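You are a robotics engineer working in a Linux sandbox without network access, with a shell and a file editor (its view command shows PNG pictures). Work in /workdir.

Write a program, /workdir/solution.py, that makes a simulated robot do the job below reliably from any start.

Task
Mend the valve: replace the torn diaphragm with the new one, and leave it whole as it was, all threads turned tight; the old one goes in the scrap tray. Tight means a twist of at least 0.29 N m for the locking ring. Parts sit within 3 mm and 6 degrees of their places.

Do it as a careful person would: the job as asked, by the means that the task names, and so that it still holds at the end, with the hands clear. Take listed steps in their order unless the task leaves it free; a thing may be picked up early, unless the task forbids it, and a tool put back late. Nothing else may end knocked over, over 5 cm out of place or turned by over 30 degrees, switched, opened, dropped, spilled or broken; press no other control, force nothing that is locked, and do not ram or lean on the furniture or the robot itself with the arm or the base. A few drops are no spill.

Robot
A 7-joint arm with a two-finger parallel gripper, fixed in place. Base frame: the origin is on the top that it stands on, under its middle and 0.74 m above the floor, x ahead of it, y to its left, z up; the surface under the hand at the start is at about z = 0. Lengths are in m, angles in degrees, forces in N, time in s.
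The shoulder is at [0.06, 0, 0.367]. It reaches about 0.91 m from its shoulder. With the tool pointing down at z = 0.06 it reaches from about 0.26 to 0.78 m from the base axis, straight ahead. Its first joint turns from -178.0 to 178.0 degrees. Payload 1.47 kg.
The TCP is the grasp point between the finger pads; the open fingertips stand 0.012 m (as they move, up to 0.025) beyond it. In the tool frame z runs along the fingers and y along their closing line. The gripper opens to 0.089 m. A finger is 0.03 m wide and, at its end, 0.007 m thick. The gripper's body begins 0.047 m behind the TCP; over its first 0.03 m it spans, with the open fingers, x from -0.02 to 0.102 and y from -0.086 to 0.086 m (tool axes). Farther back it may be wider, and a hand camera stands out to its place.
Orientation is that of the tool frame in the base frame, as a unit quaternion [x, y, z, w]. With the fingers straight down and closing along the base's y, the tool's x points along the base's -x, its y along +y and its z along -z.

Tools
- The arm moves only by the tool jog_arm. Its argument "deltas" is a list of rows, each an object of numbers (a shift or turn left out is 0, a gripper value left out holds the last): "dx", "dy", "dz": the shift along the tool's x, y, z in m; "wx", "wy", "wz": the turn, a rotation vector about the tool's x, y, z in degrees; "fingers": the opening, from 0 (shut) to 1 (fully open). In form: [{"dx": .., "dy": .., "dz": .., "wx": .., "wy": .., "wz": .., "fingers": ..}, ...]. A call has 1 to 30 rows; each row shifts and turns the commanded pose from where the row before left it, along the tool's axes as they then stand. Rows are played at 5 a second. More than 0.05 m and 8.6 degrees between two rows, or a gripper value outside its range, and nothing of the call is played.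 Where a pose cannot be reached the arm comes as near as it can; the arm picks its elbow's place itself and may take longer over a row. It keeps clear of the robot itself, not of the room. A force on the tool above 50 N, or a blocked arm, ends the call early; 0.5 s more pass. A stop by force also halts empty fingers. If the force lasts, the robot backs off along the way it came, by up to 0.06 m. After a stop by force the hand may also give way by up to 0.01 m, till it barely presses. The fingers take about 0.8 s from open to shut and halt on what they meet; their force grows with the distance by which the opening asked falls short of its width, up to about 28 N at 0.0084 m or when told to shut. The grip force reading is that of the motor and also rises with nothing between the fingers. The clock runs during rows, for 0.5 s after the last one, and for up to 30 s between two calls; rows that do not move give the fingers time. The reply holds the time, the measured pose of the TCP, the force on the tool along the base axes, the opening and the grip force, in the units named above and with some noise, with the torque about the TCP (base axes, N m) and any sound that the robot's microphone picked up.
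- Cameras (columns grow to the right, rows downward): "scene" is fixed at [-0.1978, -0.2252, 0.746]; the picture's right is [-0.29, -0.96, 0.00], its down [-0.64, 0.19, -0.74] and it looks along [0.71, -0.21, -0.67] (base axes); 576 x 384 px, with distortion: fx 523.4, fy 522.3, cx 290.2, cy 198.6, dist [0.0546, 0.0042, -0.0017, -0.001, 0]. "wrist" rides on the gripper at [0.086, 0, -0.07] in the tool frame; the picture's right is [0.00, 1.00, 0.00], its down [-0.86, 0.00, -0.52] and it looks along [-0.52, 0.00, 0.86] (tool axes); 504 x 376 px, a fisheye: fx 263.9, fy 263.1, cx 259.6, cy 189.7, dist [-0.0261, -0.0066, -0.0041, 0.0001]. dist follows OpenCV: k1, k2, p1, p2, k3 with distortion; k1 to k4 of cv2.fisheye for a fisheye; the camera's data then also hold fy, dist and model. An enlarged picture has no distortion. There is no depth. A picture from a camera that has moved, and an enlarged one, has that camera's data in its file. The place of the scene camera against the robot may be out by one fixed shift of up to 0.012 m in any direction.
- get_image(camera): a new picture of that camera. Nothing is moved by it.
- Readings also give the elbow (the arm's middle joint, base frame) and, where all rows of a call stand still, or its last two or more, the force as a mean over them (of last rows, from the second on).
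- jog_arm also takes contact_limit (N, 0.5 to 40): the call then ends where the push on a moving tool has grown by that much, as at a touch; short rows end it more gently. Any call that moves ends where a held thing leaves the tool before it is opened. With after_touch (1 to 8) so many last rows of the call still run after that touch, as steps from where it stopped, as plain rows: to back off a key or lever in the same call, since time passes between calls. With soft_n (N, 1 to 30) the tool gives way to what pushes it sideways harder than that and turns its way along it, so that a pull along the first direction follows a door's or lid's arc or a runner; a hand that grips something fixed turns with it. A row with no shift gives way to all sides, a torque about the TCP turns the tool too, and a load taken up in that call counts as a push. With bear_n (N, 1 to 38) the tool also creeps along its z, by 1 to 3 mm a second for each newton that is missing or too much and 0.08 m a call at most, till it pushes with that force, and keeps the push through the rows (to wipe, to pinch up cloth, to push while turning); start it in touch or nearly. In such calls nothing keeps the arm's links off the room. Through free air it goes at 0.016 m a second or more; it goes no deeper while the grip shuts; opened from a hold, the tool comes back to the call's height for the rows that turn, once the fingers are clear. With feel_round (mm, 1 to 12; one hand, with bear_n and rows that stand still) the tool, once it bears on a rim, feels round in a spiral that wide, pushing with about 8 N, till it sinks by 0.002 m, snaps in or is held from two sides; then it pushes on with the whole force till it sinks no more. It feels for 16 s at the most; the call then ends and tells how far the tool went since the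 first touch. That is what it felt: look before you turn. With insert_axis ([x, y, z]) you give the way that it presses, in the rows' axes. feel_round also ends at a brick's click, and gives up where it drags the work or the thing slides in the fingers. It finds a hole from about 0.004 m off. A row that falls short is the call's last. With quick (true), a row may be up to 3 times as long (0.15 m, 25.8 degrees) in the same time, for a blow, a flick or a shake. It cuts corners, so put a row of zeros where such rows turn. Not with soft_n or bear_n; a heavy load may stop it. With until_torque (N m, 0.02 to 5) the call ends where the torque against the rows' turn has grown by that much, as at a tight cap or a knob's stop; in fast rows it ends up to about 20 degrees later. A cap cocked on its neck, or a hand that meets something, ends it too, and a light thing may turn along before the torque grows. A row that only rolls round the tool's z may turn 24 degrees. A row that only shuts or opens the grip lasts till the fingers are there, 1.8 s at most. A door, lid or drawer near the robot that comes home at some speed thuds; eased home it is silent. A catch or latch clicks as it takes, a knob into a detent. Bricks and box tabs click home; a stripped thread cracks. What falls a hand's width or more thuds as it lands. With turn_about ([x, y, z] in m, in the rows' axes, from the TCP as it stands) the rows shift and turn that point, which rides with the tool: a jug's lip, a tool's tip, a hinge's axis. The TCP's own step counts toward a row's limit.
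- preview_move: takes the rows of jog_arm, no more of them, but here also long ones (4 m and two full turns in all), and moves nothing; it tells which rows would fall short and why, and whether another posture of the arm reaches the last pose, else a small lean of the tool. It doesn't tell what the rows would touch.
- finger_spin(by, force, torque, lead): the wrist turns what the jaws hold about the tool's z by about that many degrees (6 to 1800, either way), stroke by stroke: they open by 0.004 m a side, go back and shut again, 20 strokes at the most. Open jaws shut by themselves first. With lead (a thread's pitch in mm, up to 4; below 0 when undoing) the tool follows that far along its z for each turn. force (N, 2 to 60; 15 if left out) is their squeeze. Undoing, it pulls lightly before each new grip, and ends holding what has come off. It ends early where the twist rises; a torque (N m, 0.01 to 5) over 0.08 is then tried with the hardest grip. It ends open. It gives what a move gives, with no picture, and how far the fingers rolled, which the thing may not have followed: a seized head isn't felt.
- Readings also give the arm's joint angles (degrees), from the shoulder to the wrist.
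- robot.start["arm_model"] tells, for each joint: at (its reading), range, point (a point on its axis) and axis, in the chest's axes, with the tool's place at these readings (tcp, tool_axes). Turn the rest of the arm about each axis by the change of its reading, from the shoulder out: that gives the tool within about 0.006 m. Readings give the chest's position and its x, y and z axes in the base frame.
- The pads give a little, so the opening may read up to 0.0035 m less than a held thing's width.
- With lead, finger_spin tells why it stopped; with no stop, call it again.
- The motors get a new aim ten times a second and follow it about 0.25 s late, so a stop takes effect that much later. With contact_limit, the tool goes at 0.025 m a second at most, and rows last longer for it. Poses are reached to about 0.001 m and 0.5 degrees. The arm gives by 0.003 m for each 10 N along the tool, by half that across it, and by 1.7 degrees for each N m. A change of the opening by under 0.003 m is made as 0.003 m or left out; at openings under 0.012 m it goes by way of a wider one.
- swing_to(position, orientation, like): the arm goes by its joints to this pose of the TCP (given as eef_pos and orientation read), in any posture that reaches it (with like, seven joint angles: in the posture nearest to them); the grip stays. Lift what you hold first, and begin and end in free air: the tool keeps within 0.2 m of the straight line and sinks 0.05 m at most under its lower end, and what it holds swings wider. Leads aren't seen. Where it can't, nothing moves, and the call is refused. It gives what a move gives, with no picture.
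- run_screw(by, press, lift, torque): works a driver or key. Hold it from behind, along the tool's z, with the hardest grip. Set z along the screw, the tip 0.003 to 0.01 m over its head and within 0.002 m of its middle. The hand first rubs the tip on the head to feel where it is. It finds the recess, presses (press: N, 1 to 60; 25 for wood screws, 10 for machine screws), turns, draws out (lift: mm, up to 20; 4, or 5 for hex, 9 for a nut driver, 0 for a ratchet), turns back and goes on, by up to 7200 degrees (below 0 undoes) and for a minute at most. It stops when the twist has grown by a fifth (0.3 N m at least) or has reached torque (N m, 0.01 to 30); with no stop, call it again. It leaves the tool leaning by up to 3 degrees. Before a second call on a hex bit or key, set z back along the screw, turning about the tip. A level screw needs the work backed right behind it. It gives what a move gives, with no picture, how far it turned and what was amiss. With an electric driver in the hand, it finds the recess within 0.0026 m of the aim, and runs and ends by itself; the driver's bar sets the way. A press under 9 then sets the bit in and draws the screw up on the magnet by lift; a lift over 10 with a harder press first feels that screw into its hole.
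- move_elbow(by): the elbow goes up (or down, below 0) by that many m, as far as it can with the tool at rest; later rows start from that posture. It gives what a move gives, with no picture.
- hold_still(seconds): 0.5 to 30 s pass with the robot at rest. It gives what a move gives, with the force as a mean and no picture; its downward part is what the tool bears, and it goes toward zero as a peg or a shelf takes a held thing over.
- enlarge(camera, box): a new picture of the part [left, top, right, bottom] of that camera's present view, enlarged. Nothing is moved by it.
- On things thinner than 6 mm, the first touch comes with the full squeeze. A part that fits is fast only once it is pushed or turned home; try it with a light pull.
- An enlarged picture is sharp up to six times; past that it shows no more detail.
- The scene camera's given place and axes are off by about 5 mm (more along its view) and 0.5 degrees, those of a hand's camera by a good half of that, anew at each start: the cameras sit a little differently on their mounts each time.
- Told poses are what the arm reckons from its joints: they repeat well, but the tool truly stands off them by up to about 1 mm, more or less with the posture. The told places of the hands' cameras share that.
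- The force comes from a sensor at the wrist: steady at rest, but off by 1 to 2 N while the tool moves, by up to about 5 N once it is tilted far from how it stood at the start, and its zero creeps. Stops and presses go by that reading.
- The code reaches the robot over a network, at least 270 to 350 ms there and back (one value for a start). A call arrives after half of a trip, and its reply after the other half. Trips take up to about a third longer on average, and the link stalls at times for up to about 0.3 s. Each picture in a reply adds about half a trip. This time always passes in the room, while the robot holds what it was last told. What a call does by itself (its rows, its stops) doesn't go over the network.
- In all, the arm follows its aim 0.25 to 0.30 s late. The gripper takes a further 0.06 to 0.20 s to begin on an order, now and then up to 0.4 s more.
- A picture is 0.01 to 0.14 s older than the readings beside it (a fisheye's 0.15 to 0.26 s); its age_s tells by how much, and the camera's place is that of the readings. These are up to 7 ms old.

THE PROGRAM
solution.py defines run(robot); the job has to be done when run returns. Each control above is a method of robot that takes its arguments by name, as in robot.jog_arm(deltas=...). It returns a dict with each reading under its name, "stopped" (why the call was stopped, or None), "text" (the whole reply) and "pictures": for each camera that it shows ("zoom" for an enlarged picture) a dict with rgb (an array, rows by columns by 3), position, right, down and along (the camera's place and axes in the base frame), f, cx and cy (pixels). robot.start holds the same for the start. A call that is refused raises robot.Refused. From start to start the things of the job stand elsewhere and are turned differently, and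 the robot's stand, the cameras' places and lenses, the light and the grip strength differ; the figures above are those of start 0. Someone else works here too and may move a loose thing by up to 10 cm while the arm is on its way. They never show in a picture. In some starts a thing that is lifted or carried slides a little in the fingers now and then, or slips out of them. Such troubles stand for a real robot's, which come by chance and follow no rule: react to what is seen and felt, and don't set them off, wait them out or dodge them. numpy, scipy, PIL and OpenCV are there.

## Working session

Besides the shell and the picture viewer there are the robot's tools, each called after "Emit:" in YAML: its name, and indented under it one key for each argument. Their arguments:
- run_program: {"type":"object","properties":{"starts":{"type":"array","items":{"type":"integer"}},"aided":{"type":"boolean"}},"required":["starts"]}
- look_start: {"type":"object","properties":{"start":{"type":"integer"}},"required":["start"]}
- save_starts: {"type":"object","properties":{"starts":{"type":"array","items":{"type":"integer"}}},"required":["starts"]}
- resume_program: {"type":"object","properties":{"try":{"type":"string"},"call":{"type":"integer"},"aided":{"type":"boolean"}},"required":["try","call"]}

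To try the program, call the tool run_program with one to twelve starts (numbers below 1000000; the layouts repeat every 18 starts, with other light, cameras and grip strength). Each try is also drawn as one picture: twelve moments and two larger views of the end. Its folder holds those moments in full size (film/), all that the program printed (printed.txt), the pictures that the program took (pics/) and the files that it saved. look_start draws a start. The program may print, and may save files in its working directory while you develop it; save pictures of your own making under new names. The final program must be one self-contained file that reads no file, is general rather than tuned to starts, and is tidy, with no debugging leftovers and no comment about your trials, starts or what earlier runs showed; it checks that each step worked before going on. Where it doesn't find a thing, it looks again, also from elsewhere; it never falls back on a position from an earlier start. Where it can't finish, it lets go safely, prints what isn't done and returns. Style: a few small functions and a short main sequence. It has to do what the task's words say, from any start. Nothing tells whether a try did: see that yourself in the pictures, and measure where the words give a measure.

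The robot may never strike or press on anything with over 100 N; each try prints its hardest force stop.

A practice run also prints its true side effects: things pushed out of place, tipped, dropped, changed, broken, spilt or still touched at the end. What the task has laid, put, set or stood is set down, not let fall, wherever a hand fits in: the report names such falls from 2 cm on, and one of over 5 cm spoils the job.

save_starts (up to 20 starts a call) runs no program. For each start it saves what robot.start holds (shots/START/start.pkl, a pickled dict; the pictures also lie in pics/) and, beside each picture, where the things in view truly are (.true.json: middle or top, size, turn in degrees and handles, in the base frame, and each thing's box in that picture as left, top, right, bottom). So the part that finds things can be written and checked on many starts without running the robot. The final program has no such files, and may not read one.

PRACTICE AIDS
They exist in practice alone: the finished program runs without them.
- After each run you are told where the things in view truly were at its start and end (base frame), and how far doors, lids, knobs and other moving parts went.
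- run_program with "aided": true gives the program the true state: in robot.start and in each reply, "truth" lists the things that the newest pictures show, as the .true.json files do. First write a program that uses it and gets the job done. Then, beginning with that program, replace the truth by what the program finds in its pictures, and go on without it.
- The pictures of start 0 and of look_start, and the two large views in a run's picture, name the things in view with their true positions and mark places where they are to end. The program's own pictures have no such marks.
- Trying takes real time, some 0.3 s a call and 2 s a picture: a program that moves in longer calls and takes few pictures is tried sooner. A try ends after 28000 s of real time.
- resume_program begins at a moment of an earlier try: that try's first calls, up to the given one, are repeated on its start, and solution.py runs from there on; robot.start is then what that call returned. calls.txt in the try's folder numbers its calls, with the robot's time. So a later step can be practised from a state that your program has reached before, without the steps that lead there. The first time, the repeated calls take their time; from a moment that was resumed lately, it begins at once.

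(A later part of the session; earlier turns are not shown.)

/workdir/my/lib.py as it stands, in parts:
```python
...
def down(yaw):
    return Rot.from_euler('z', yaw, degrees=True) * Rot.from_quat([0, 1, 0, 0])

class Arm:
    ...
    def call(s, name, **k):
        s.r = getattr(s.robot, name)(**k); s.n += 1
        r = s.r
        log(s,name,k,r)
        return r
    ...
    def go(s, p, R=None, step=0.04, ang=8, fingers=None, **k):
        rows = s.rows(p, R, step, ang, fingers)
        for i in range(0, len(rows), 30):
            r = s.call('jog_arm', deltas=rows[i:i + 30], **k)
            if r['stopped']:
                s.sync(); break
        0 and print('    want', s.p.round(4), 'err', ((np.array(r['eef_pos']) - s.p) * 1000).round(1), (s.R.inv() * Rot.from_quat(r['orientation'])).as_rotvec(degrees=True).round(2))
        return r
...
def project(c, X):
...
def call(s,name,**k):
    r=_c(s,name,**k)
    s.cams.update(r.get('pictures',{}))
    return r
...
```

```bash
cd /workdir; cat > my/e1.py <<'E'
def shot(a,X,half,tag):
    R=Rot.from_quat(a.r['orientation']); p=np.array(a.r['eef_pos'])
    c=dict(a.cams['wrist']); c.update(position=p+R.apply([0.086,0,-0.07]),right=R.apply([0,1,0]),down=R.apply([-0.8557,0,-0.5174]),along=R.apply([-0.5174,0,0.8557]))
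    u,v=project(c,X)[0]; h=half*c['f']/np.linalg.norm(X-c['position'])
    r=a.robot.enlarge(camera='wrist',box=[int(max(0,u-h)),int(max(0,v-h)),int(min(504,u+h)),int(min(376,v+h))])
    DATA.append(dict(tag=tag,pic=r['pictures']['zoom'],X=X,p=p,q=a.r['orientation']))
DATA=[]
def run(robot):
    a=Arm(robot)
    a.cams['wrist']=robot.get_image(camera='wrist')['pictures']['wrist']
    a.go(a.p,fingers=1)
    for n,X,h,half in [('body',[.304,-.233,.066],.006,.036),('new',[.416,-.19,0],.022,.028),('plate',[.3034,-.333,0],.014,.026),('spring',[.204,-.333,0],.014,.02),('ring',[.264,-.393,0],.024,.04),('bonnet',[.364,-.453,0],.041,.036),('old',[.454,-.533,0],.022,.028)]:
        X=np.array(X)
        a.go([*a.p[:2],0.15]); a.go([*X[:2],0.15],down(45))
        for yaw,dx,z in [(45,0,.03),(45,-.07,.06),(110,0,.06),(-10,0,.06),(45,0.02,.03)] if n!='new' else [(45,0,.03),(45,-.07,.09),(90,0,.07),(0,0,.07)]:
            R=down(yaw); a.go([*a.p[:2],max(a.p[2],X[2]+h+z)]); a.go(np.array([*X[:2],max(a.p[2],X[2]+h+z)])+R.apply([dx,0,0]),R); a.go([*a.p[:2],X[2]+h+z]); a.call('hold_still',seconds=0.5)
            shot(a,X+[0,0,h/2],half,n)
    pickle.dump(DATA,open('data1.pkl','wb'))
E
sed -e 's/^        log(s,name,k,r)/        pass/' my/lib.py | cat - my/e1.py > solution.py
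```

```text
(no output)
```

Emit:
resume_program:
  try: "006_start13"
  call: 123

```text
start 13: the program ran to its end; ended at 512 s after 186 calls; force stops 0; side effects: none; picture: runs/014_start13/film.png
truly, at the start (base frame, m): new diaphragm middle [0.416, -0.19, 0.011], turned -90.0 degrees; valve bonnet middle [0.304, -0.233, 0.093], turned -45.0 degrees; locking ring middle [0.304, -0.233, 0.074], turned -45.0 degrees; valve scrap top [0.516, -0.375, 0.004], turned -45.0 degrees
truly, at the end (base frame, m): support plate middle [0.303, -0.333, 0.007], turned -45.0 degrees; valve spring middle [0.204, -0.333, 0.007], turned -45.0 degrees; valve bonnet middle [0.364, -0.453, 0.021], turned -44.0 degrees; locking ring middle [0.264, -0.393, 0.012], turned -43.0 degrees; torn diaphragm middle [0.454, -0.533, 0.011], turned -45.0 degrees; valve scrap top [0.516, -0.375, 0.004], turned -45.0 degrees; scrap tray middle [0.516, -0.375, 0.012], turned -45.0 degrees
```

```bash
cd /workdir; find . -name 'data1.pkl'; sed -i -e "s/for n,X,h,half in \[.*\]:$/for n,X,h,half in [('whole',[.304,-.233,.062],.051,.046)]:/; s/data1/data2/; s/\[(45,0,.03),(45,-.07,.06),(110,0,.06),(-10,0,.06),(45,0.02,.03)\]/[(45,0,.03),(45,-.07,.06),(110,0,.03),(165,0,.03),(-15,0,.03),(45,0,.13),(45,-.1,.2)]/" my/e1.py; sed -e 's/^        log(s,name,k,r)/        pass/' my/lib.py | cat - my/e1.py > solution.py
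```

```text
./runs/014_start13/data1.pkl
```

Emit:
resume_program:
  try: "003_start13"
  call: 5

```text
start 13: the program ran to its end; ended at 57 s after 39 calls; force stops 0; side effects: none; picture: runs/015_start13/film.png
truly, at the start (base frame, m): new diaphragm middle [0.416, -0.19, 0.011], turned -90.0 degrees; valve bonnet middle [0.304, -0.233, 0.093], turned -45.0 degrees; locking ring middle [0.304, -0.233, 0.074], turned -45.0 degrees; valve scrap top [0.516, -0.375, 0.004], turned -45.0 degrees
truly, at the end (base frame, m): new diaphragm middle [0.416, -0.19, 0.011], turned -90.0 degrees; valve bonnet middle [0.304, -0.233, 0.093], turned -45.0 degrees; locking ring middle [0.304, -0.233, 0.074], turned -45.0 degrees; valve scrap top [0.516, -0.375, 0.004], turned -45.0 degrees; leaflet middle [0.554, -0.095, 0.133], turned -39.0 degrees; scrap tray middle [0.516, -0.375, 0.012], turned -45.0 degrees
```

```bash
cd /workdir; find . -name 'data*.pkl'; ls runs
```

```text
./runs/014_start13/data1.pkl
./runs/015_start13/data2.pkl
002_start13
003_start13
004_start13
005_start13
006_start13
007_start13
008_start13
009_start13
010_start13
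011_start0
011_start1
011_start2
011_start3
012_start0
012_start1
012_start2
012_start3
012_start4
012_start5
013_start10
013_start11
013_start12
013_start14
013_start15
013_start16
013_start17
013_start18
013_start6
013_start7
013_start8
013_start9
014_start13
015_start13
```

```bash
cd /workdir && ls && ls my runs shots && cat my/aided.py
```

```text
my
pics
runs
shots
solution.py
start0
my:
aided.py
e1.py
lib.py
m_scene0.png
m_scene1.png
m_wrist0.png
m_wrist1.png
mont.py
show.sh
t.png
tile.py

runs:
002_start13
003_start13
004_start13
005_start13
006_start13
007_start13
008_start13
009_start13
010_start13
011_start0
011_start1
011_start2
011_start3
012_start0
012_start1
012_start2
012_start3
012_start4
012_start5
013_start10
013_start11
013_start12
013_start14
013_start15
013_start16
013_start17
013_start18
013_start6
013_start7
013_start8
013_start9
014_start13
015_start13

shots:
0
1
10
11
12
13
14
15
16
17
2
3
4
5
6
7
8
9
import numpy as np, cv2, pickle
from scipy.spatial.transform import Rotation as Rot
UP=np.array([0,0,1.])
def down(yaw): return Rot.from_euler('z', yaw, degrees=True) * Rot.from_quat([0, 1, 0, 0])
class Slip(Exception): pass
class Hand:
    def __init__(s, robot):
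        s.robot=robot; s.r=robot.start; s.n=0; s.T={}; s.held=None; s.rel=None; s.sync(); s.note(s.r,'start')
    @property
    def pos(s): return np.array(s.r['eef_pos'])
    @property
    def rot(s): return Rot.from_quat(s.r['orientation'])
    def sync(s): s.p,s.R=s.pos,s.rot
    def note(s,r,name):
        for t in r.get('truth',[]):
            c=np.array(t.get('centre',t.get('top'))); old=s.T.get(t['name']); s.T[t['name']]=t; t['c']=c
            if t['name']==s.held:
                rel=s.rot.inv().apply(c-s.pos)*1000
                if s.rel is None: s.rel=rel
                elif np.abs(rel-s.rel).max()>1.8 or abs(t['tilt']-old['tilt'])>1.5:
                    print(f"   #{s.n} t{s.r['time']} {t['name']} in hand {rel.round(1)} tilt {t['tilt']} at {c} w{s.r['gripper_width']}"); s.rel=rel
            elif old is not None and not (t['name']=='locking ring' and np.abs(c-old['c']).max()<0.008) and (np.abs(c-old['c']).max()>0.0025 or abs((t.get('tilt') or 0)-(old.get('tilt') or 0))>2):
                print(f"   #{s.n} t{s.r['time']} MOVED {t['name']} {old['c']} -> {c} tilt {t.get('tilt')} tcp {s.pos}")
    def call(s,name,**k):
        r=getattr(s.robot,name)(**k); s.n+=1
        if 'eef_pos' in r: s.r=r
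        s.note(r,name)
        ex=[l for l in r['text'].split('\n') if l.split(':')[0] not in ('taken','time','eef_pos','orientation','force','mean force','torque','gripper_width','grip_force','joint angles','elbow','chest position','chest axes',"joints allow a turn about the tool's z of") and 'changed by as much' not in l and 'torque grew' not in l and 'of its own' not in l]
        if ex: print(f'   #{s.n} t{s.r["time"]}',name,s.pos,' | '.join(ex)[:250])
        return r
    def move(s,p=None,R=None,step=0.03,ang=8,fingers=None,**k):
        p=s.p if p is None else np.array(p,float); R=s.R if R is None else R
        rv=(s.R.inv()*R).as_rotvec()
        if np.linalg.norm(rv[:2])<0.02 and np.linalg.norm(p-s.p)<1e-4 and ang==8: ang=20
        n=int(max(1,np.ceil(np.linalg.norm(p-s.p)/step),np.ceil(np.degrees(np.linalg.norm(rv))/ang)))
        rows=[]
        for i in range(n):
            l=(s.R*Rot.from_rotvec(rv*i/n)).inv().apply((p-s.p)/n)
            rows.append(dict(zip(['dx','dy','dz','wx','wy','wz'],map(float,[*l,*np.degrees(rv/n)]))))
            if fingers is not None: rows[-1]['fingers']=min(1,fingers/0.089)
        s.p,s.R=p,R
        for i in range(0,n,30):
            r=s.call('jog_arm',deltas=rows[i:i+30],**k)
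            if r['stopped'] or 'soft_n' in k or 'bear_n' in k:
                s.p=s.pos
                if np.linalg.norm(rv)>1e-3 or 'soft_n' in k: s.R=s.rot
            if r['stopped']:
                if s.held and 'as much' not in r['stopped'] and 'torque' not in r['stopped']: raise Slip(r['stopped'])
                break
        return r['stopped']
    def settle(s,p,tol=0.0004):
        for i in range(8):
            e=np.array(p)-s.pos
            if np.hypot(*e[:2])<tol and abs(e[2])<0.001: break
            s.move(s.p+0.6*e)
        s.p=np.array(p,float)
    def grip(s,w): s.move(fingers=w); return s.r['gripper_width']
    def pic(s,cam='wrist'): s.call('get_image',camera=cam)
PARTS={'locking ring':dict(h=.024,tip=.002,w=.0596,op=.076,seat=.068,entry=.113),
 'valve bonnet':dict(h=.041,tip=.021,w=.026,op=.044,seat=.072,entry=.088),
 'valve spring':dict(h=.014,tip=.002,w=.0248,op=.038,seat=.073,entry=.088),
 'support plate':dict(h=.014,tip=.005,w=.018,op=.032,seat=.070,entry=.088),
 'torn diaphragm':dict(h=.022,tip=.009,w=.010,op=.026,seat=.066,entry=.072),
 'new diaphragm':dict(h=.022,tip=.009,w=.010,op=.026,seat=.066,entry=.072)}
def reach(w): return np.interp(w,[0,.018,.04,.0622,.0888],[.025,.0257,.0247,.021,.0125])
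R0=down(45)
def foot(h,n): return h.T[n]['c']-UP*PARTS[n]['h']/2
def hold_z(n): return PARTS[n]['tip']+reach(PARTS[n]['w'])
def travel(h,xy,z,top=0.16):
    if np.linalg.norm(h.p[:2]-xy[:2])>0.01:
        h.move([*h.p[:2],max(top,h.p[2])]); h.move([*xy[:2],max(top,z)],R0)
    h.move([*xy[:2],z],R0)
def pick(h,n):
    P=PARTS[n]
    for k in range(4):
        h.grip(P['op'])
        if n not in h.T: travel(h,h.V,0.15); h.pic()
        f=foot(h,n); travel(h,f,f[2]+hold_z(n)+0.05)
        if np.linalg.norm(foot(h,n)-f)>0.003: continue
        if h.T[n]['tilt']>10: raise RuntimeError('tilted '+n)
        h.move(f+UP*(hold_z(n)+0.02)); h.settle(f+UP*(hold_z(n)+0.02))
        h.move(f+UP*hold_z(n),step=0.005,contact_limit=4)
        w=h.grip(0)
        if abs(w-P['w'])<0.003: h.held=n; h.rel=None; h.note(h.r,''); return
        print('   missed',n,w)
        h.grip(P['op']); h.move(h.p+UP*0.05)
    raise RuntimeError('cannot pick')
def release(h,n):
    h.held=None; h.grip(PARTS[n]['op']); h.move(h.p+UP*0.04,step=0.01)
def put(h,n,where,seat=False):
    P=PARTS[n]
    top=(0.12 if 'ring'==n[-4:] and 'spring' not in n else 0.10)+hold_z(n)
    if h.p[2]>0.08: h.move([*h.p[:2],top],step=0.01)
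    travel(h,where,(P['entry'] if seat else where[2])+0.006+hold_z(n),top)
    off=h.pos-foot(h,n)
    if seat:
        off[:2]=np.where(abs(off[:2])<0.0015,0,off[:2])
        h.settle(np.array([*where[:2],P['entry']+0.002])+off)
    z=where[2]+off[2]
    st=h.move([*h.p[:2],z-0.003],step=0.002,contact_limit=3)
    if h.pos[2]>z+0.0012:
        z0=h.pos[2]
        h.call('jog_arm',deltas=[{}]*15,bear_n=5,soft_n=1); h.sync()
        print('   blocked',n,round((z0-z)*1000,1),'->',round((h.pos[2]-z)*1000,1),h.r['force'])
def carry(h,n,where,seat=False,held=False):
    h.what=n
    for k in range(4):
        try:
            if not held: pick(h,n)
            put(h,n,where() if callable(where) else where,seat); return
        except Slip as e:
            h.held=None; held=False; h.call('hold_still',seconds=2); t=h.T[n]
            print('   SLIP',n,'lies at',t['c'],'tilt',t['tilt'],t['foot_top_z'],'tcp',h.pos,'w',h.r['gripper_width'])
            h.pic('scene'); h.pic(); h.sync()
    raise RuntimeError('cannot carry')
def unscrew(h,V):
    n='locking ring'; z=0.062+hold_z(n)
    h.grip(.076); travel(h,V,0.135); h.move(R=down(10)); h.settle([*V[:2],0.135]); h.move([*V[:2],z],step=0.01,contact_limit=5)
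    for i in range(12):
        h.settle([*V[:2],z],0.0006); h.grip(0)
        if i==0:
            tq=[]
            for j in range(6): h.move(R=down(10+2*j+2)); tq.append(h.r['torque'][2])
        z+=0.0025/3
        h.move([*V[:2],z],down(130),ang=8.01)
        if i>=5:
            st=h.move(h.p+UP*0.005,step=0.001,contact_limit=4)
            if not st: h.held=n; h.rel=None; return
            h.move([*V[:2],z])
        h.grip(.074); h.move(R=down(10))
    raise RuntimeError('stuck')
def screw(h,V):
    n='locking ring'
    h.call('jog_arm',deltas=[{'wz':-17}]*5,bear_n=4,soft_n=1); h.sync(); h.held=None
    z=h.pos[2]
    for i in range(10):
        z-=0.0025/3
        st=h.move([*V[:2],z],down(10),ang=5,until_torque=0.3)
        if st: break
        h.grip(.074); h.move(R=down(130)); h.settle([*V[:2],z],0.0006); h.grip(0)
    release(h,n)
def run(robot):
    h=Hand(robot)
    V=h.V=h.T['locking ring']['c']*[1,1,0]
    h.move([*h.p[:2],0.40])
    h.call('swing_to',position=[V[0]-0.05,V[1]-0.05,0.40],orientation=list(R0.as_quat()),like=[-35,0,0,110,0,70,100]); h.sync()
    h.pic(); h.move([*V[:2],0.2],R0)
    obs=[(h.T['new diaphragm']['c'][:2],0.08),(h.T['valve scrap']['c'][:2],0.13)]
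    u=np.array([1,-1])/2**.5; v=np.array([-1,-1])/2**.5
    cand=sorted([(a,b) for a in np.arange(-0.1,0.2,0.01) for b in np.arange(0.11,0.3,0.01)],key=lambda q:np.hypot(*q))
    spot={}
    for n in ['support plate','valve spring','valve bonnet','locking ring']:
        for a,b in cand:
            q=V[:2]+a*u+b*v
            if all(np.linalg.norm(q-o)>r for o,r in obs) and np.linalg.norm(q)>0.36: break
        spot[n]=np.array([*q,0]); obs.append((q,0.085))
    unscrew(h,V)
    carry(h,'locking ring',spot['locking ring'],held=True); release(h,'locking ring')
    for n in ['valve bonnet','valve spring','support plate']:
        carry(h,n,spot[n]); release(h,n)
    c=h.T['valve scrap']['c']; c=c*min(1,0.765/np.linalg.norm(c))
    carry(h,'torn diaphragm',c); release(h,'torn diaphragm')
    for n in ['new diaphragm','support plate','valve spring','valve bonnet','locking ring']:
        carry(h,n,V+UP*PARTS[n]['seat'],True)
        if n!='locking ring': release(h,n)
    screw(h,V); h.move(h.p+UP*0.05)
```

```bash
cd /workdir && cat my/lib.py && cat my/e1.py && cat my/tile.py && cat shots/0/pics/000_scene.true.json | head -120
```

```text
import numpy as np, cv2, pickle
from scipy.spatial.transform import Rotation as Rot

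def down(yaw):
    return Rot.from_euler('z', yaw, degrees=True) * Rot.from_quat([0, 1, 0, 0])

class Arm:
    def __init__(s, robot):
        s.robot = robot; s.r = robot.start; s.n = 0
        s.sync()
    def sync(s):
        s.p = np.array(s.r['eef_pos'], float); s.R = Rot.from_quat(s.r['orientation'])
    def call(s, name, **k):
        s.r = getattr(s.robot, name)(**k); s.n += 1
        r = s.r
        log(s,name,k,r)
        return r
    def rows(s, p, R=None, step=0.04, ang=8, fingers=None):
        R = s.R if R is None else R
        p = np.array(p, float)
        rv = (s.R.inv() * R).as_rotvec()
        n = int(max(1, np.ceil(np.linalg.norm(p - s.p) / step), np.ceil(np.degrees(np.linalg.norm(rv)) / ang)))
        out = []
        d = (p - s.p) / n; cur = s.R
        for i in range(n):
            l = cur.inv().apply(d); w = np.degrees(rv / n)
            row = dict(dx=l[0], dy=l[1], dz=l[2], wx=w[0], wy=w[1], wz=w[2])
            if fingers is not None: row['fingers'] = fingers
            out.append({k: float(v) for k, v in row.items()})
            cur = cur * Rot.from_rotvec(rv / n)
        s.p, s.R = p, R
        return out
    def go(s, p, R=None, step=0.04, ang=8, fingers=None, **k):
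        rows = s.rows(p, R, step, ang, fingers)
        for i in range(0, len(rows), 30):
            r = s.call('jog_arm', deltas=rows[i:i + 30], **k)
            if r['stopped']:
                s.sync(); break
        0 and print('    want', s.p.round(4), 'err', ((np.array(r['eef_pos']) - s.p) * 1000).round(1), (s.R.inv() * Rot.from_quat(r['orientation'])).as_rotvec(degrees=True).round(2))
        return r
    def grip(s, f):
        return s.call('jog_arm', deltas=[{'fingers': float(f)}])
    def zoom(s, cam, X, half):
        P = s.robot_pic(cam)
def project(c, X):
    X = np.atleast_2d(X) - c['position']
    q = np.stack([X @ c['right'], X @ c['down'], X @ c['along']], -1)
    m = c.get('model')
    x, y = q[:, 0] / q[:, 2], q[:, 1] / q[:, 2]
    if m == 'fisheye':
        r = np.hypot(x, y); t = np.arctan2(np.hypot(q[:,0],q[:,1]), q[:,2]); k = c['dist']
        td = t * (1 + k[0] * t**2 + k[1] * t**4 + k[2] * t**6 + k[3] * t**8)
        rr=np.maximum(np.hypot(q[:,0],q[:,1]),1e-9)
        x, y = q[:,0] * td / rr, q[:,1] * td / rr
    elif m == 'radial':
        k1, k2, p1, p2, k3 = c['dist']; r2 = x * x + y * y; g = 1 + k1 * r2 + k2 * r2**2 + k3 * r2**3
        x, y = x * g + 2 * p1 * x * y + p2 * (r2 + 2 * x * x), y * g + p1 * (r2 + 2 * y * y) + 2 * p2 * x * y
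    return np.stack([c['f'] * x + c['cx'], c.get('fy', c['f']) * y + c['cy']], -1)
def truth(r, name):
    for t in r.get('truth', []):
        if t['name'] == name: return np.array(t.get('centre', t.get('top')))
def zoom(a, cam, X, half):
    c = a.cams[cam]
    u, v = project(c, X)[0]
    h = half * c['f'] / np.linalg.norm(np.array(X) - c['position'])
    H,W=c['rgb'].shape[:2]
    box = [int(max(0,u - h*W/H)), int(max(0,v - h)), int(min(W,u + h*W/H)), int(min(H,v + h))]
    r=a.robot.enlarge(camera=cam, box=box); a.n+=1
    return r
_c=Arm.call
def call(s,name,**k):
    r=_c(s,name,**k)
    s.cams.update(r.get('pictures',{}))
    return r
Arm.call=call
_i=Arm.__init__
def init(s,robot):
    _i(s,robot); s.cams=dict(robot.start.get('pictures',{}))
Arm.__init__=init

_seen={}
def log(s,name,k,r):
    kk=' '.join(f'{a}={b}' for a,b in k.items() if a not in('deltas','position','orientation','like'))
    o=f'#{s.n} {name} {kk}'
    if 'eef_pos' in r and name!='get_image':
        R=Rot.from_quat(r['orientation']); x=R.apply([1,0,0]); z=R.apply([0,0,1])
        o+=f" t{r['time']} p{(np.array(r['eef_pos'])*1000).round(1)} yaw{np.degrees(np.arctan2(-x[1],-x[0])):.1f} tilt{np.degrees(z[:2]).round(1)} F{r.get('mean force',r['force'])} M{r['torque']} w{r['gripper_width']*1000:.1f} g{r['grip_force']}"
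        o+=' '+' | '.join(l for l in r['text'].split('\n') if l.split(':')[0] not in ('time','eef_pos','orientation','force','mean force','torque','gripper_width','grip_force','joint angles','elbow','chest position','chest axes',"joints allow a turn about the tool's z of"))[:200]
    print(o)
    for t in r.get('truth',[]) or []:
        v=(t.get('centre',t.get('top')),t['yaw'],t.get('tilt'),t.get('foot_top_z'))
        if _seen.get(t['name'])!=v: print('      T',t['name'],*v)
        _seen[t['name']]=v
def shot(a,X,half,tag):
    R=Rot.from_quat(a.r['orientation']); p=np.array(a.r['eef_pos'])
    c=dict(a.cams['wrist']); c.update(position=p+R.apply([0.086,0,-0.07]),right=R.apply([0,1,0]),down=R.apply([-0.8557,0,-0.5174]),along=R.apply([-0.5174,0,0.8557]))
    u,v=project(c,X)[0]; h=half*c['f']/np.linalg.norm(X-c['position'])
    r=a.robot.enlarge(camera='wrist',box=[int(max(0,u-h)),int(max(0,v-h)),int(min(504,u+h)),int(min(376,v+h))])
    DATA.append(dict(tag=tag,pic=r['pictures']['zoom'],X=X,p=p,q=a.r['orientation']))
DATA=[]
def run(robot):
    a=Arm(robot)
    a.cams['wrist']=robot.get_image(camera='wrist')['pictures']['wrist']
    a.go(a.p,fingers=1)
    for n,X,h,half in [('whole',[.304,-.233,.062],.051,.046)]:
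        X=np.array(X)
        a.go([*a.p[:2],0.15]); a.go([*X[:2],0.15],down(45))
        for yaw,dx,z in [(45,0,.03),(45,-.07,.06),(110,0,.03),(165,0,.03),(-15,0,.03),(45,0,.13),(45,-.1,.2)] if n!='new' else [(45,0,.03),(45,-.07,.09),(90,0,.07),(0,0,.07)]:
            R=down(yaw); a.go([*a.p[:2],max(a.p[2],X[2]+h+z)]); a.go(np.array([*X[:2],max(a.p[2],X[2]+h+z)])+R.apply([dx,0,0]),R); a.go([*a.p[:2],X[2]+h+z]); a.call('hold_still',seconds=0.5)
            shot(a,X+[0,0,h/2],half,n)
    pickle.dump(DATA,open('data2.pkl','wb'))
import sys, cv2, numpy as np
# tile.py out ncols scale files...
out,nc,sc=sys.argv[1],int(sys.argv[2]),float(sys.argv[3])
ims=[]
for f in sys.argv[4:]:
    im=cv2.imread(f); im=cv2.resize(im,None,fx=sc,fy=sc,interpolation=cv2.INTER_CUBIC if sc>1 else cv2.INTER_AREA)
    cv2.putText(im,'/'.join(f.split('/')[-3:]).replace('/pics','').replace('.png',''),(3,14),0,0.45,(0,255,255),1)
    ims.append(im)
h=max(i.shape[0] for i in ims); w=max(i.shape[1] for i in ims)
nr=-(-len(ims)//nc)
M=np.zeros((nr*h,nc*w,3),np.uint8)
for k,i in enumerate(ims):
    M[k//nc*h:k//nc*h+i.shape[0],k%nc*w:k%nc*w+i.shape[1]]=i
cv2.imwrite(out,M)
{"time_s": 0.0, "things": [{"name": "new diaphragm", "centre": [0.406, -0.434, 0.011], "size": [0.041, 0.041, 0.022], "yaw": 89.0, "tilt": 0, "foot_top_z": [0.0, 0.022], "box": [300, 255, 322, 273]}, {"name": "valve bonnet", "centre": [0.375, -0.233, 0.093], "size": [0.051, 0.051, 0.041], "yaw": -45.0, "tilt": 0, "foot_top_z": [0.072, 0.113], "box": [189, 255, 215, 281]}, {"name": "locking ring", "centre": [0.375, -0.233, 0.074], "size": [0.06, 0.06, 0.024], "yaw": -45.0, "tilt": 0, "foot_top_z": [0.062, 0.086], "box": [183, 259, 222, 294]}, {"name": "valve scrap", "top": [0.587, -0.375, 0.004], "size": [0.124, 0.094], "yaw": -45.0}]}
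```

```bash
cd /workdir && cat > my/dump.py <<'E'
import pickle,cv2,numpy as np
D=pickle.load(open('runs/014_start13/data1.pkl','rb'))+pickle.load(open('runs/015_start13/data2.pkl','rb'))
import os; os.makedirs('my/d',exist_ok=True)
for i,d in enumerate(D):
    cv2.imwrite(f'my/d/{i:02d}_{d["tag"]}.png',d['pic']['rgb'][...,::-1])
    print(i,d['tag'],d['X'],d['p'],d['pic']['rgb'].shape,round(d['pic']['f']),round(d['pic']['cx']),round(d['pic']['cy']))
print(D[0]['pic'].keys())
E
python3 my/dump.py; python3 my/tile.py my/t.png 7 0.5 my/d/*.png
```

```text
0 body [ 0.304 -0.233  0.069] [ 0.3041 -0.2335  0.1018] (504, 504, 3) 851 250 107
1 body [ 0.304 -0.233  0.069] [ 0.3535 -0.184   0.132 ] (504, 504, 3) 689 250 609
2 body [ 0.304 -0.233  0.069] [ 0.3038 -0.2334  0.132 ] (504, 504, 3) 1061 254 220
3 body [ 0.304 -0.233  0.069] [ 0.3042 -0.2329  0.1319] (504, 504, 3) 1061 254 220
4 body [ 0.304 -0.233  0.069] [ 0.29   -0.248   0.1017] (504, 504, 3) 906 248 -12
5 new [ 0.416 -0.19   0.011] [ 0.4164 -0.1907  0.0521] (504, 504, 3) 1204 248 106
6 new [ 0.416 -0.19   0.011] [ 0.4652 -0.1407  0.1129] (504, 504, 3) 1181 255 849
7 new [ 0.416 -0.19   0.011] [ 0.4163 -0.1909  0.0925] (504, 504, 3) 1530 249 289
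8 new [ 0.416 -0.19   0.011] [ 0.4166 -0.1908  0.0923] (504, 504, 3) 1528 246 307
9 plate [ 0.3034 -0.333   0.007 ] [ 0.3036 -0.3333  0.0442] (504, 504, 3) 1262 250 77
10 plate [ 0.3034 -0.333   0.007 ] [ 0.3533 -0.2843  0.075 ] (504, 504, 3) 1038 248 756
11 plate [ 0.3034 -0.333   0.007 ] [ 0.3038 -0.3332  0.074 ] (504, 504, 3) 1550 249 225
12 plate [ 0.3034 -0.333   0.007 ] [ 0.3035 -0.3333  0.074 ] (504, 504, 3) 1530 253 229
13 plate [ 0.3034 -0.333   0.007 ] [ 0.2894 -0.3476  0.0437] (504, 504, 3) 1332 247 -88
14 spring [ 0.204 -0.333  0.007] [ 0.2047 -0.3335  0.0436] (504, 504, 3) 1662 246 24
15 spring [ 0.204 -0.333  0.007] [ 0.2537 -0.2835  0.074 ] (504, 504, 3) 1354 255 900
16 spring [ 0.204 -0.333  0.007] [ 0.204  -0.333   0.0736] (504, 504, 3) 1880 253 221
17 spring [ 0.204 -0.333  0.007] [ 0.2045 -0.3329  0.0735] (504, 504, 3) 1880 257 227
18 spring [ 0.204 -0.333  0.007] [ 0.1899 -0.347   0.044 ] (504, 504, 3) 1753 256 -176
19 ring [ 0.264 -0.393  0.012] [ 0.2645 -0.3931  0.0536] (504, 504, 3) 810 250 153
20 ring [ 0.264 -0.393  0.012] [ 0.3139 -0.344   0.0838] (504, 504, 3) 658 247 604
21 ring [ 0.264 -0.393  0.012] [ 0.2646 -0.3929  0.0837] (504, 504, 3) 992 250 250
22 ring [ 0.264 -0.393  0.012] [ 0.2647 -0.3932  0.0838] (504, 504, 3) 992 252 259
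23 ring [ 0.264 -0.393  0.012] [ 0.2505 -0.4072  0.0536] (504, 504, 3) 859 250 45
24 bonnet [ 0.364  -0.453   0.0205] [ 0.3646 -0.4531  0.071 ] (504, 504, 3) 977 250 176
25 bonnet [ 0.364  -0.453   0.0205] [ 0.4141 -0.4037  0.1011] (504, 504, 3) 782 248 663
26 bonnet [ 0.364  -0.453   0.0205] [ 0.3644 -0.4535  0.1009] (504, 504, 3) 1167 252 279
27 bonnet [ 0.364  -0.453   0.0205] [ 0.3649 -0.4533  0.1009] (504, 504, 3) 1153 252 293
28 bonnet [ 0.364  -0.453   0.0205] [ 0.3508 -0.4669  0.0708] (504, 504, 3) 1032 248 55
29 old [ 0.454 -0.533  0.011] [ 0.4552 -0.5328  0.0521] (504, 504, 3) 1198 247 114
30 old [ 0.454 -0.533  0.011] [ 0.5046 -0.4841  0.0826] (504, 504, 3) 985 243 743
31 old [ 0.454 -0.533  0.011] [ 0.4549 -0.533   0.0823] (504, 504, 3) 1458 247 247
32 old [ 0.454 -0.533  0.011] [ 0.4552 -0.5331  0.0821] (504, 504, 3) 1443 255 261
33 old [ 0.454 -0.533  0.011] [ 0.4413 -0.5478  0.0528] (504, 504, 3) 1277 239 -35
34 whole [ 0.304  -0.233   0.0875] [ 0.3036 -0.2334  0.1433] (504, 504, 3) 769 252 202
35 whole [ 0.304  -0.233   0.0875] [ 0.3533 -0.1835  0.1733] (504, 504, 3) 634 252 598
36 whole [ 0.304  -0.233   0.0875] [ 0.3038 -0.2329  0.1435] (504, 504, 3) 770 252 205
37 whole [ 0.304  -0.233   0.0875] [ 0.3039 -0.2327  0.1433] (504, 504, 3) 769 252 204
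38 whole [ 0.304  -0.233   0.0875] [ 0.3039 -0.233   0.1431] (504, 504, 3) 769 252 204
39 whole [ 0.304  -0.233   0.0875] [ 0.3033 -0.2326  0.2432] (504, 504, 3) 1229 255 493
40 whole [ 0.304  -0.233   0.0875] [ 0.3738 -0.1619  0.3127] (504, 504, 3) 1122 258 1024
dict_keys(['position', 'right', 'down', 'along', 'f', 'cx', 'cy', 'age_s', 'rgb'])
```

View /workdir/my/t.png

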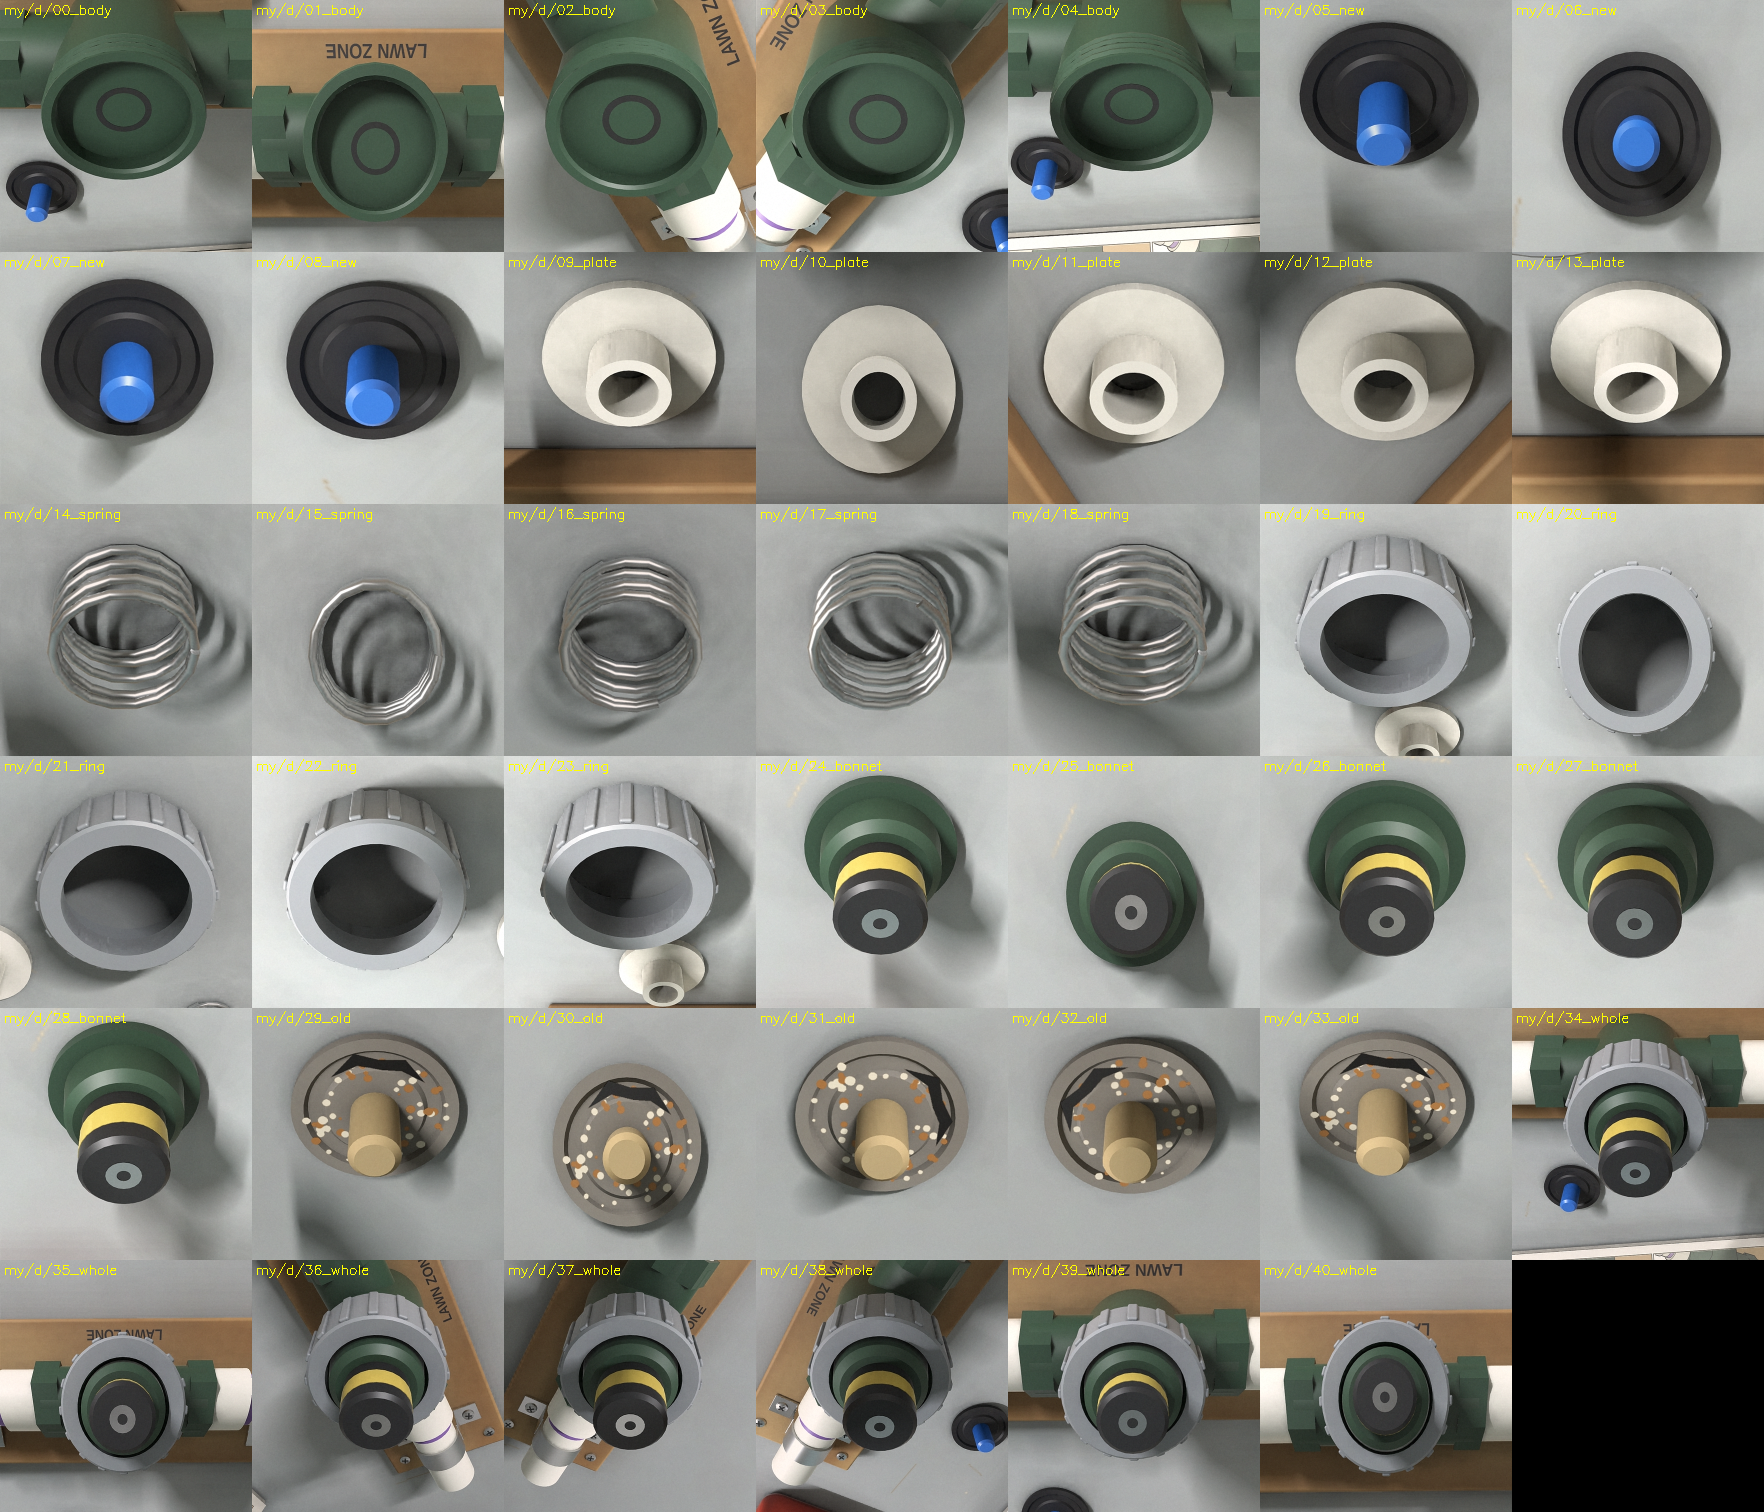

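```bash
cd /workdir && python3 my/tile.py my/t.png 3 1.2 my/d/00_body.png my/d/07_new.png my/d/31_old.png my/d/24_bonnet.png my/d/19_ring.png my/d/14_spring.png; python3 - <<'E'
import pickle
D=pickle.load(open('/workdir/runs/014_start13/data1.pkl','rb'))
print({k:v for k,v in D[0]['pic'].items() if k!='rgb'}, D[0]['p'],D[0]['q'])
s=pickle.load(open('/workdir/shots/0/start.pkl','rb'))
print({k:v for k,v in s['pictures']['wrist'].items() if k!='rgb'})
print(s.keys())
E
```

```text
{'position': array([ 0.2428, -0.2939,  0.1713]), 'right': array([-7.066e-01,  7.076e-01,  2.000e-04]), 'down': array([0.6052, 0.6042, 0.5182]), 'along': array([ 0.3666,  0.3663, -0.8553]), 'f': 850.9, 'cx': 250.5, 'cy': 106.7, 'age_s': 0.204} [ 0.3041 -0.2335  0.1018] [-0.383, 0.924, 0.0, 0.002]
{'position': array([ 0.1146, -0.4885,  0.4551]), 'right': array([-7.e-04,  1.e+00, -1.e-04]), 'down': array([8.557e-01, 6.000e-04, 5.174e-01]), 'along': array([ 5.174e-01,  2.000e-04, -8.557e-01]), 'f': 263.9, 'cx': 259.6, 'cy': 189.7, 'fy': 263.1, 'dist': array([-0.0261, -0.0066, -0.0041,  0.0001]), 'model': 'fisheye', 'age_s': 0.216}
dict_keys(['stopped', 'text', 'time', 'eef_pos', 'orientation', 'force', 'torque', 'gripper_width', 'grip_force', 'joint angles', 'elbow', 'chest position', 'chest axes', 'pictures', 'arm_model'])
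```

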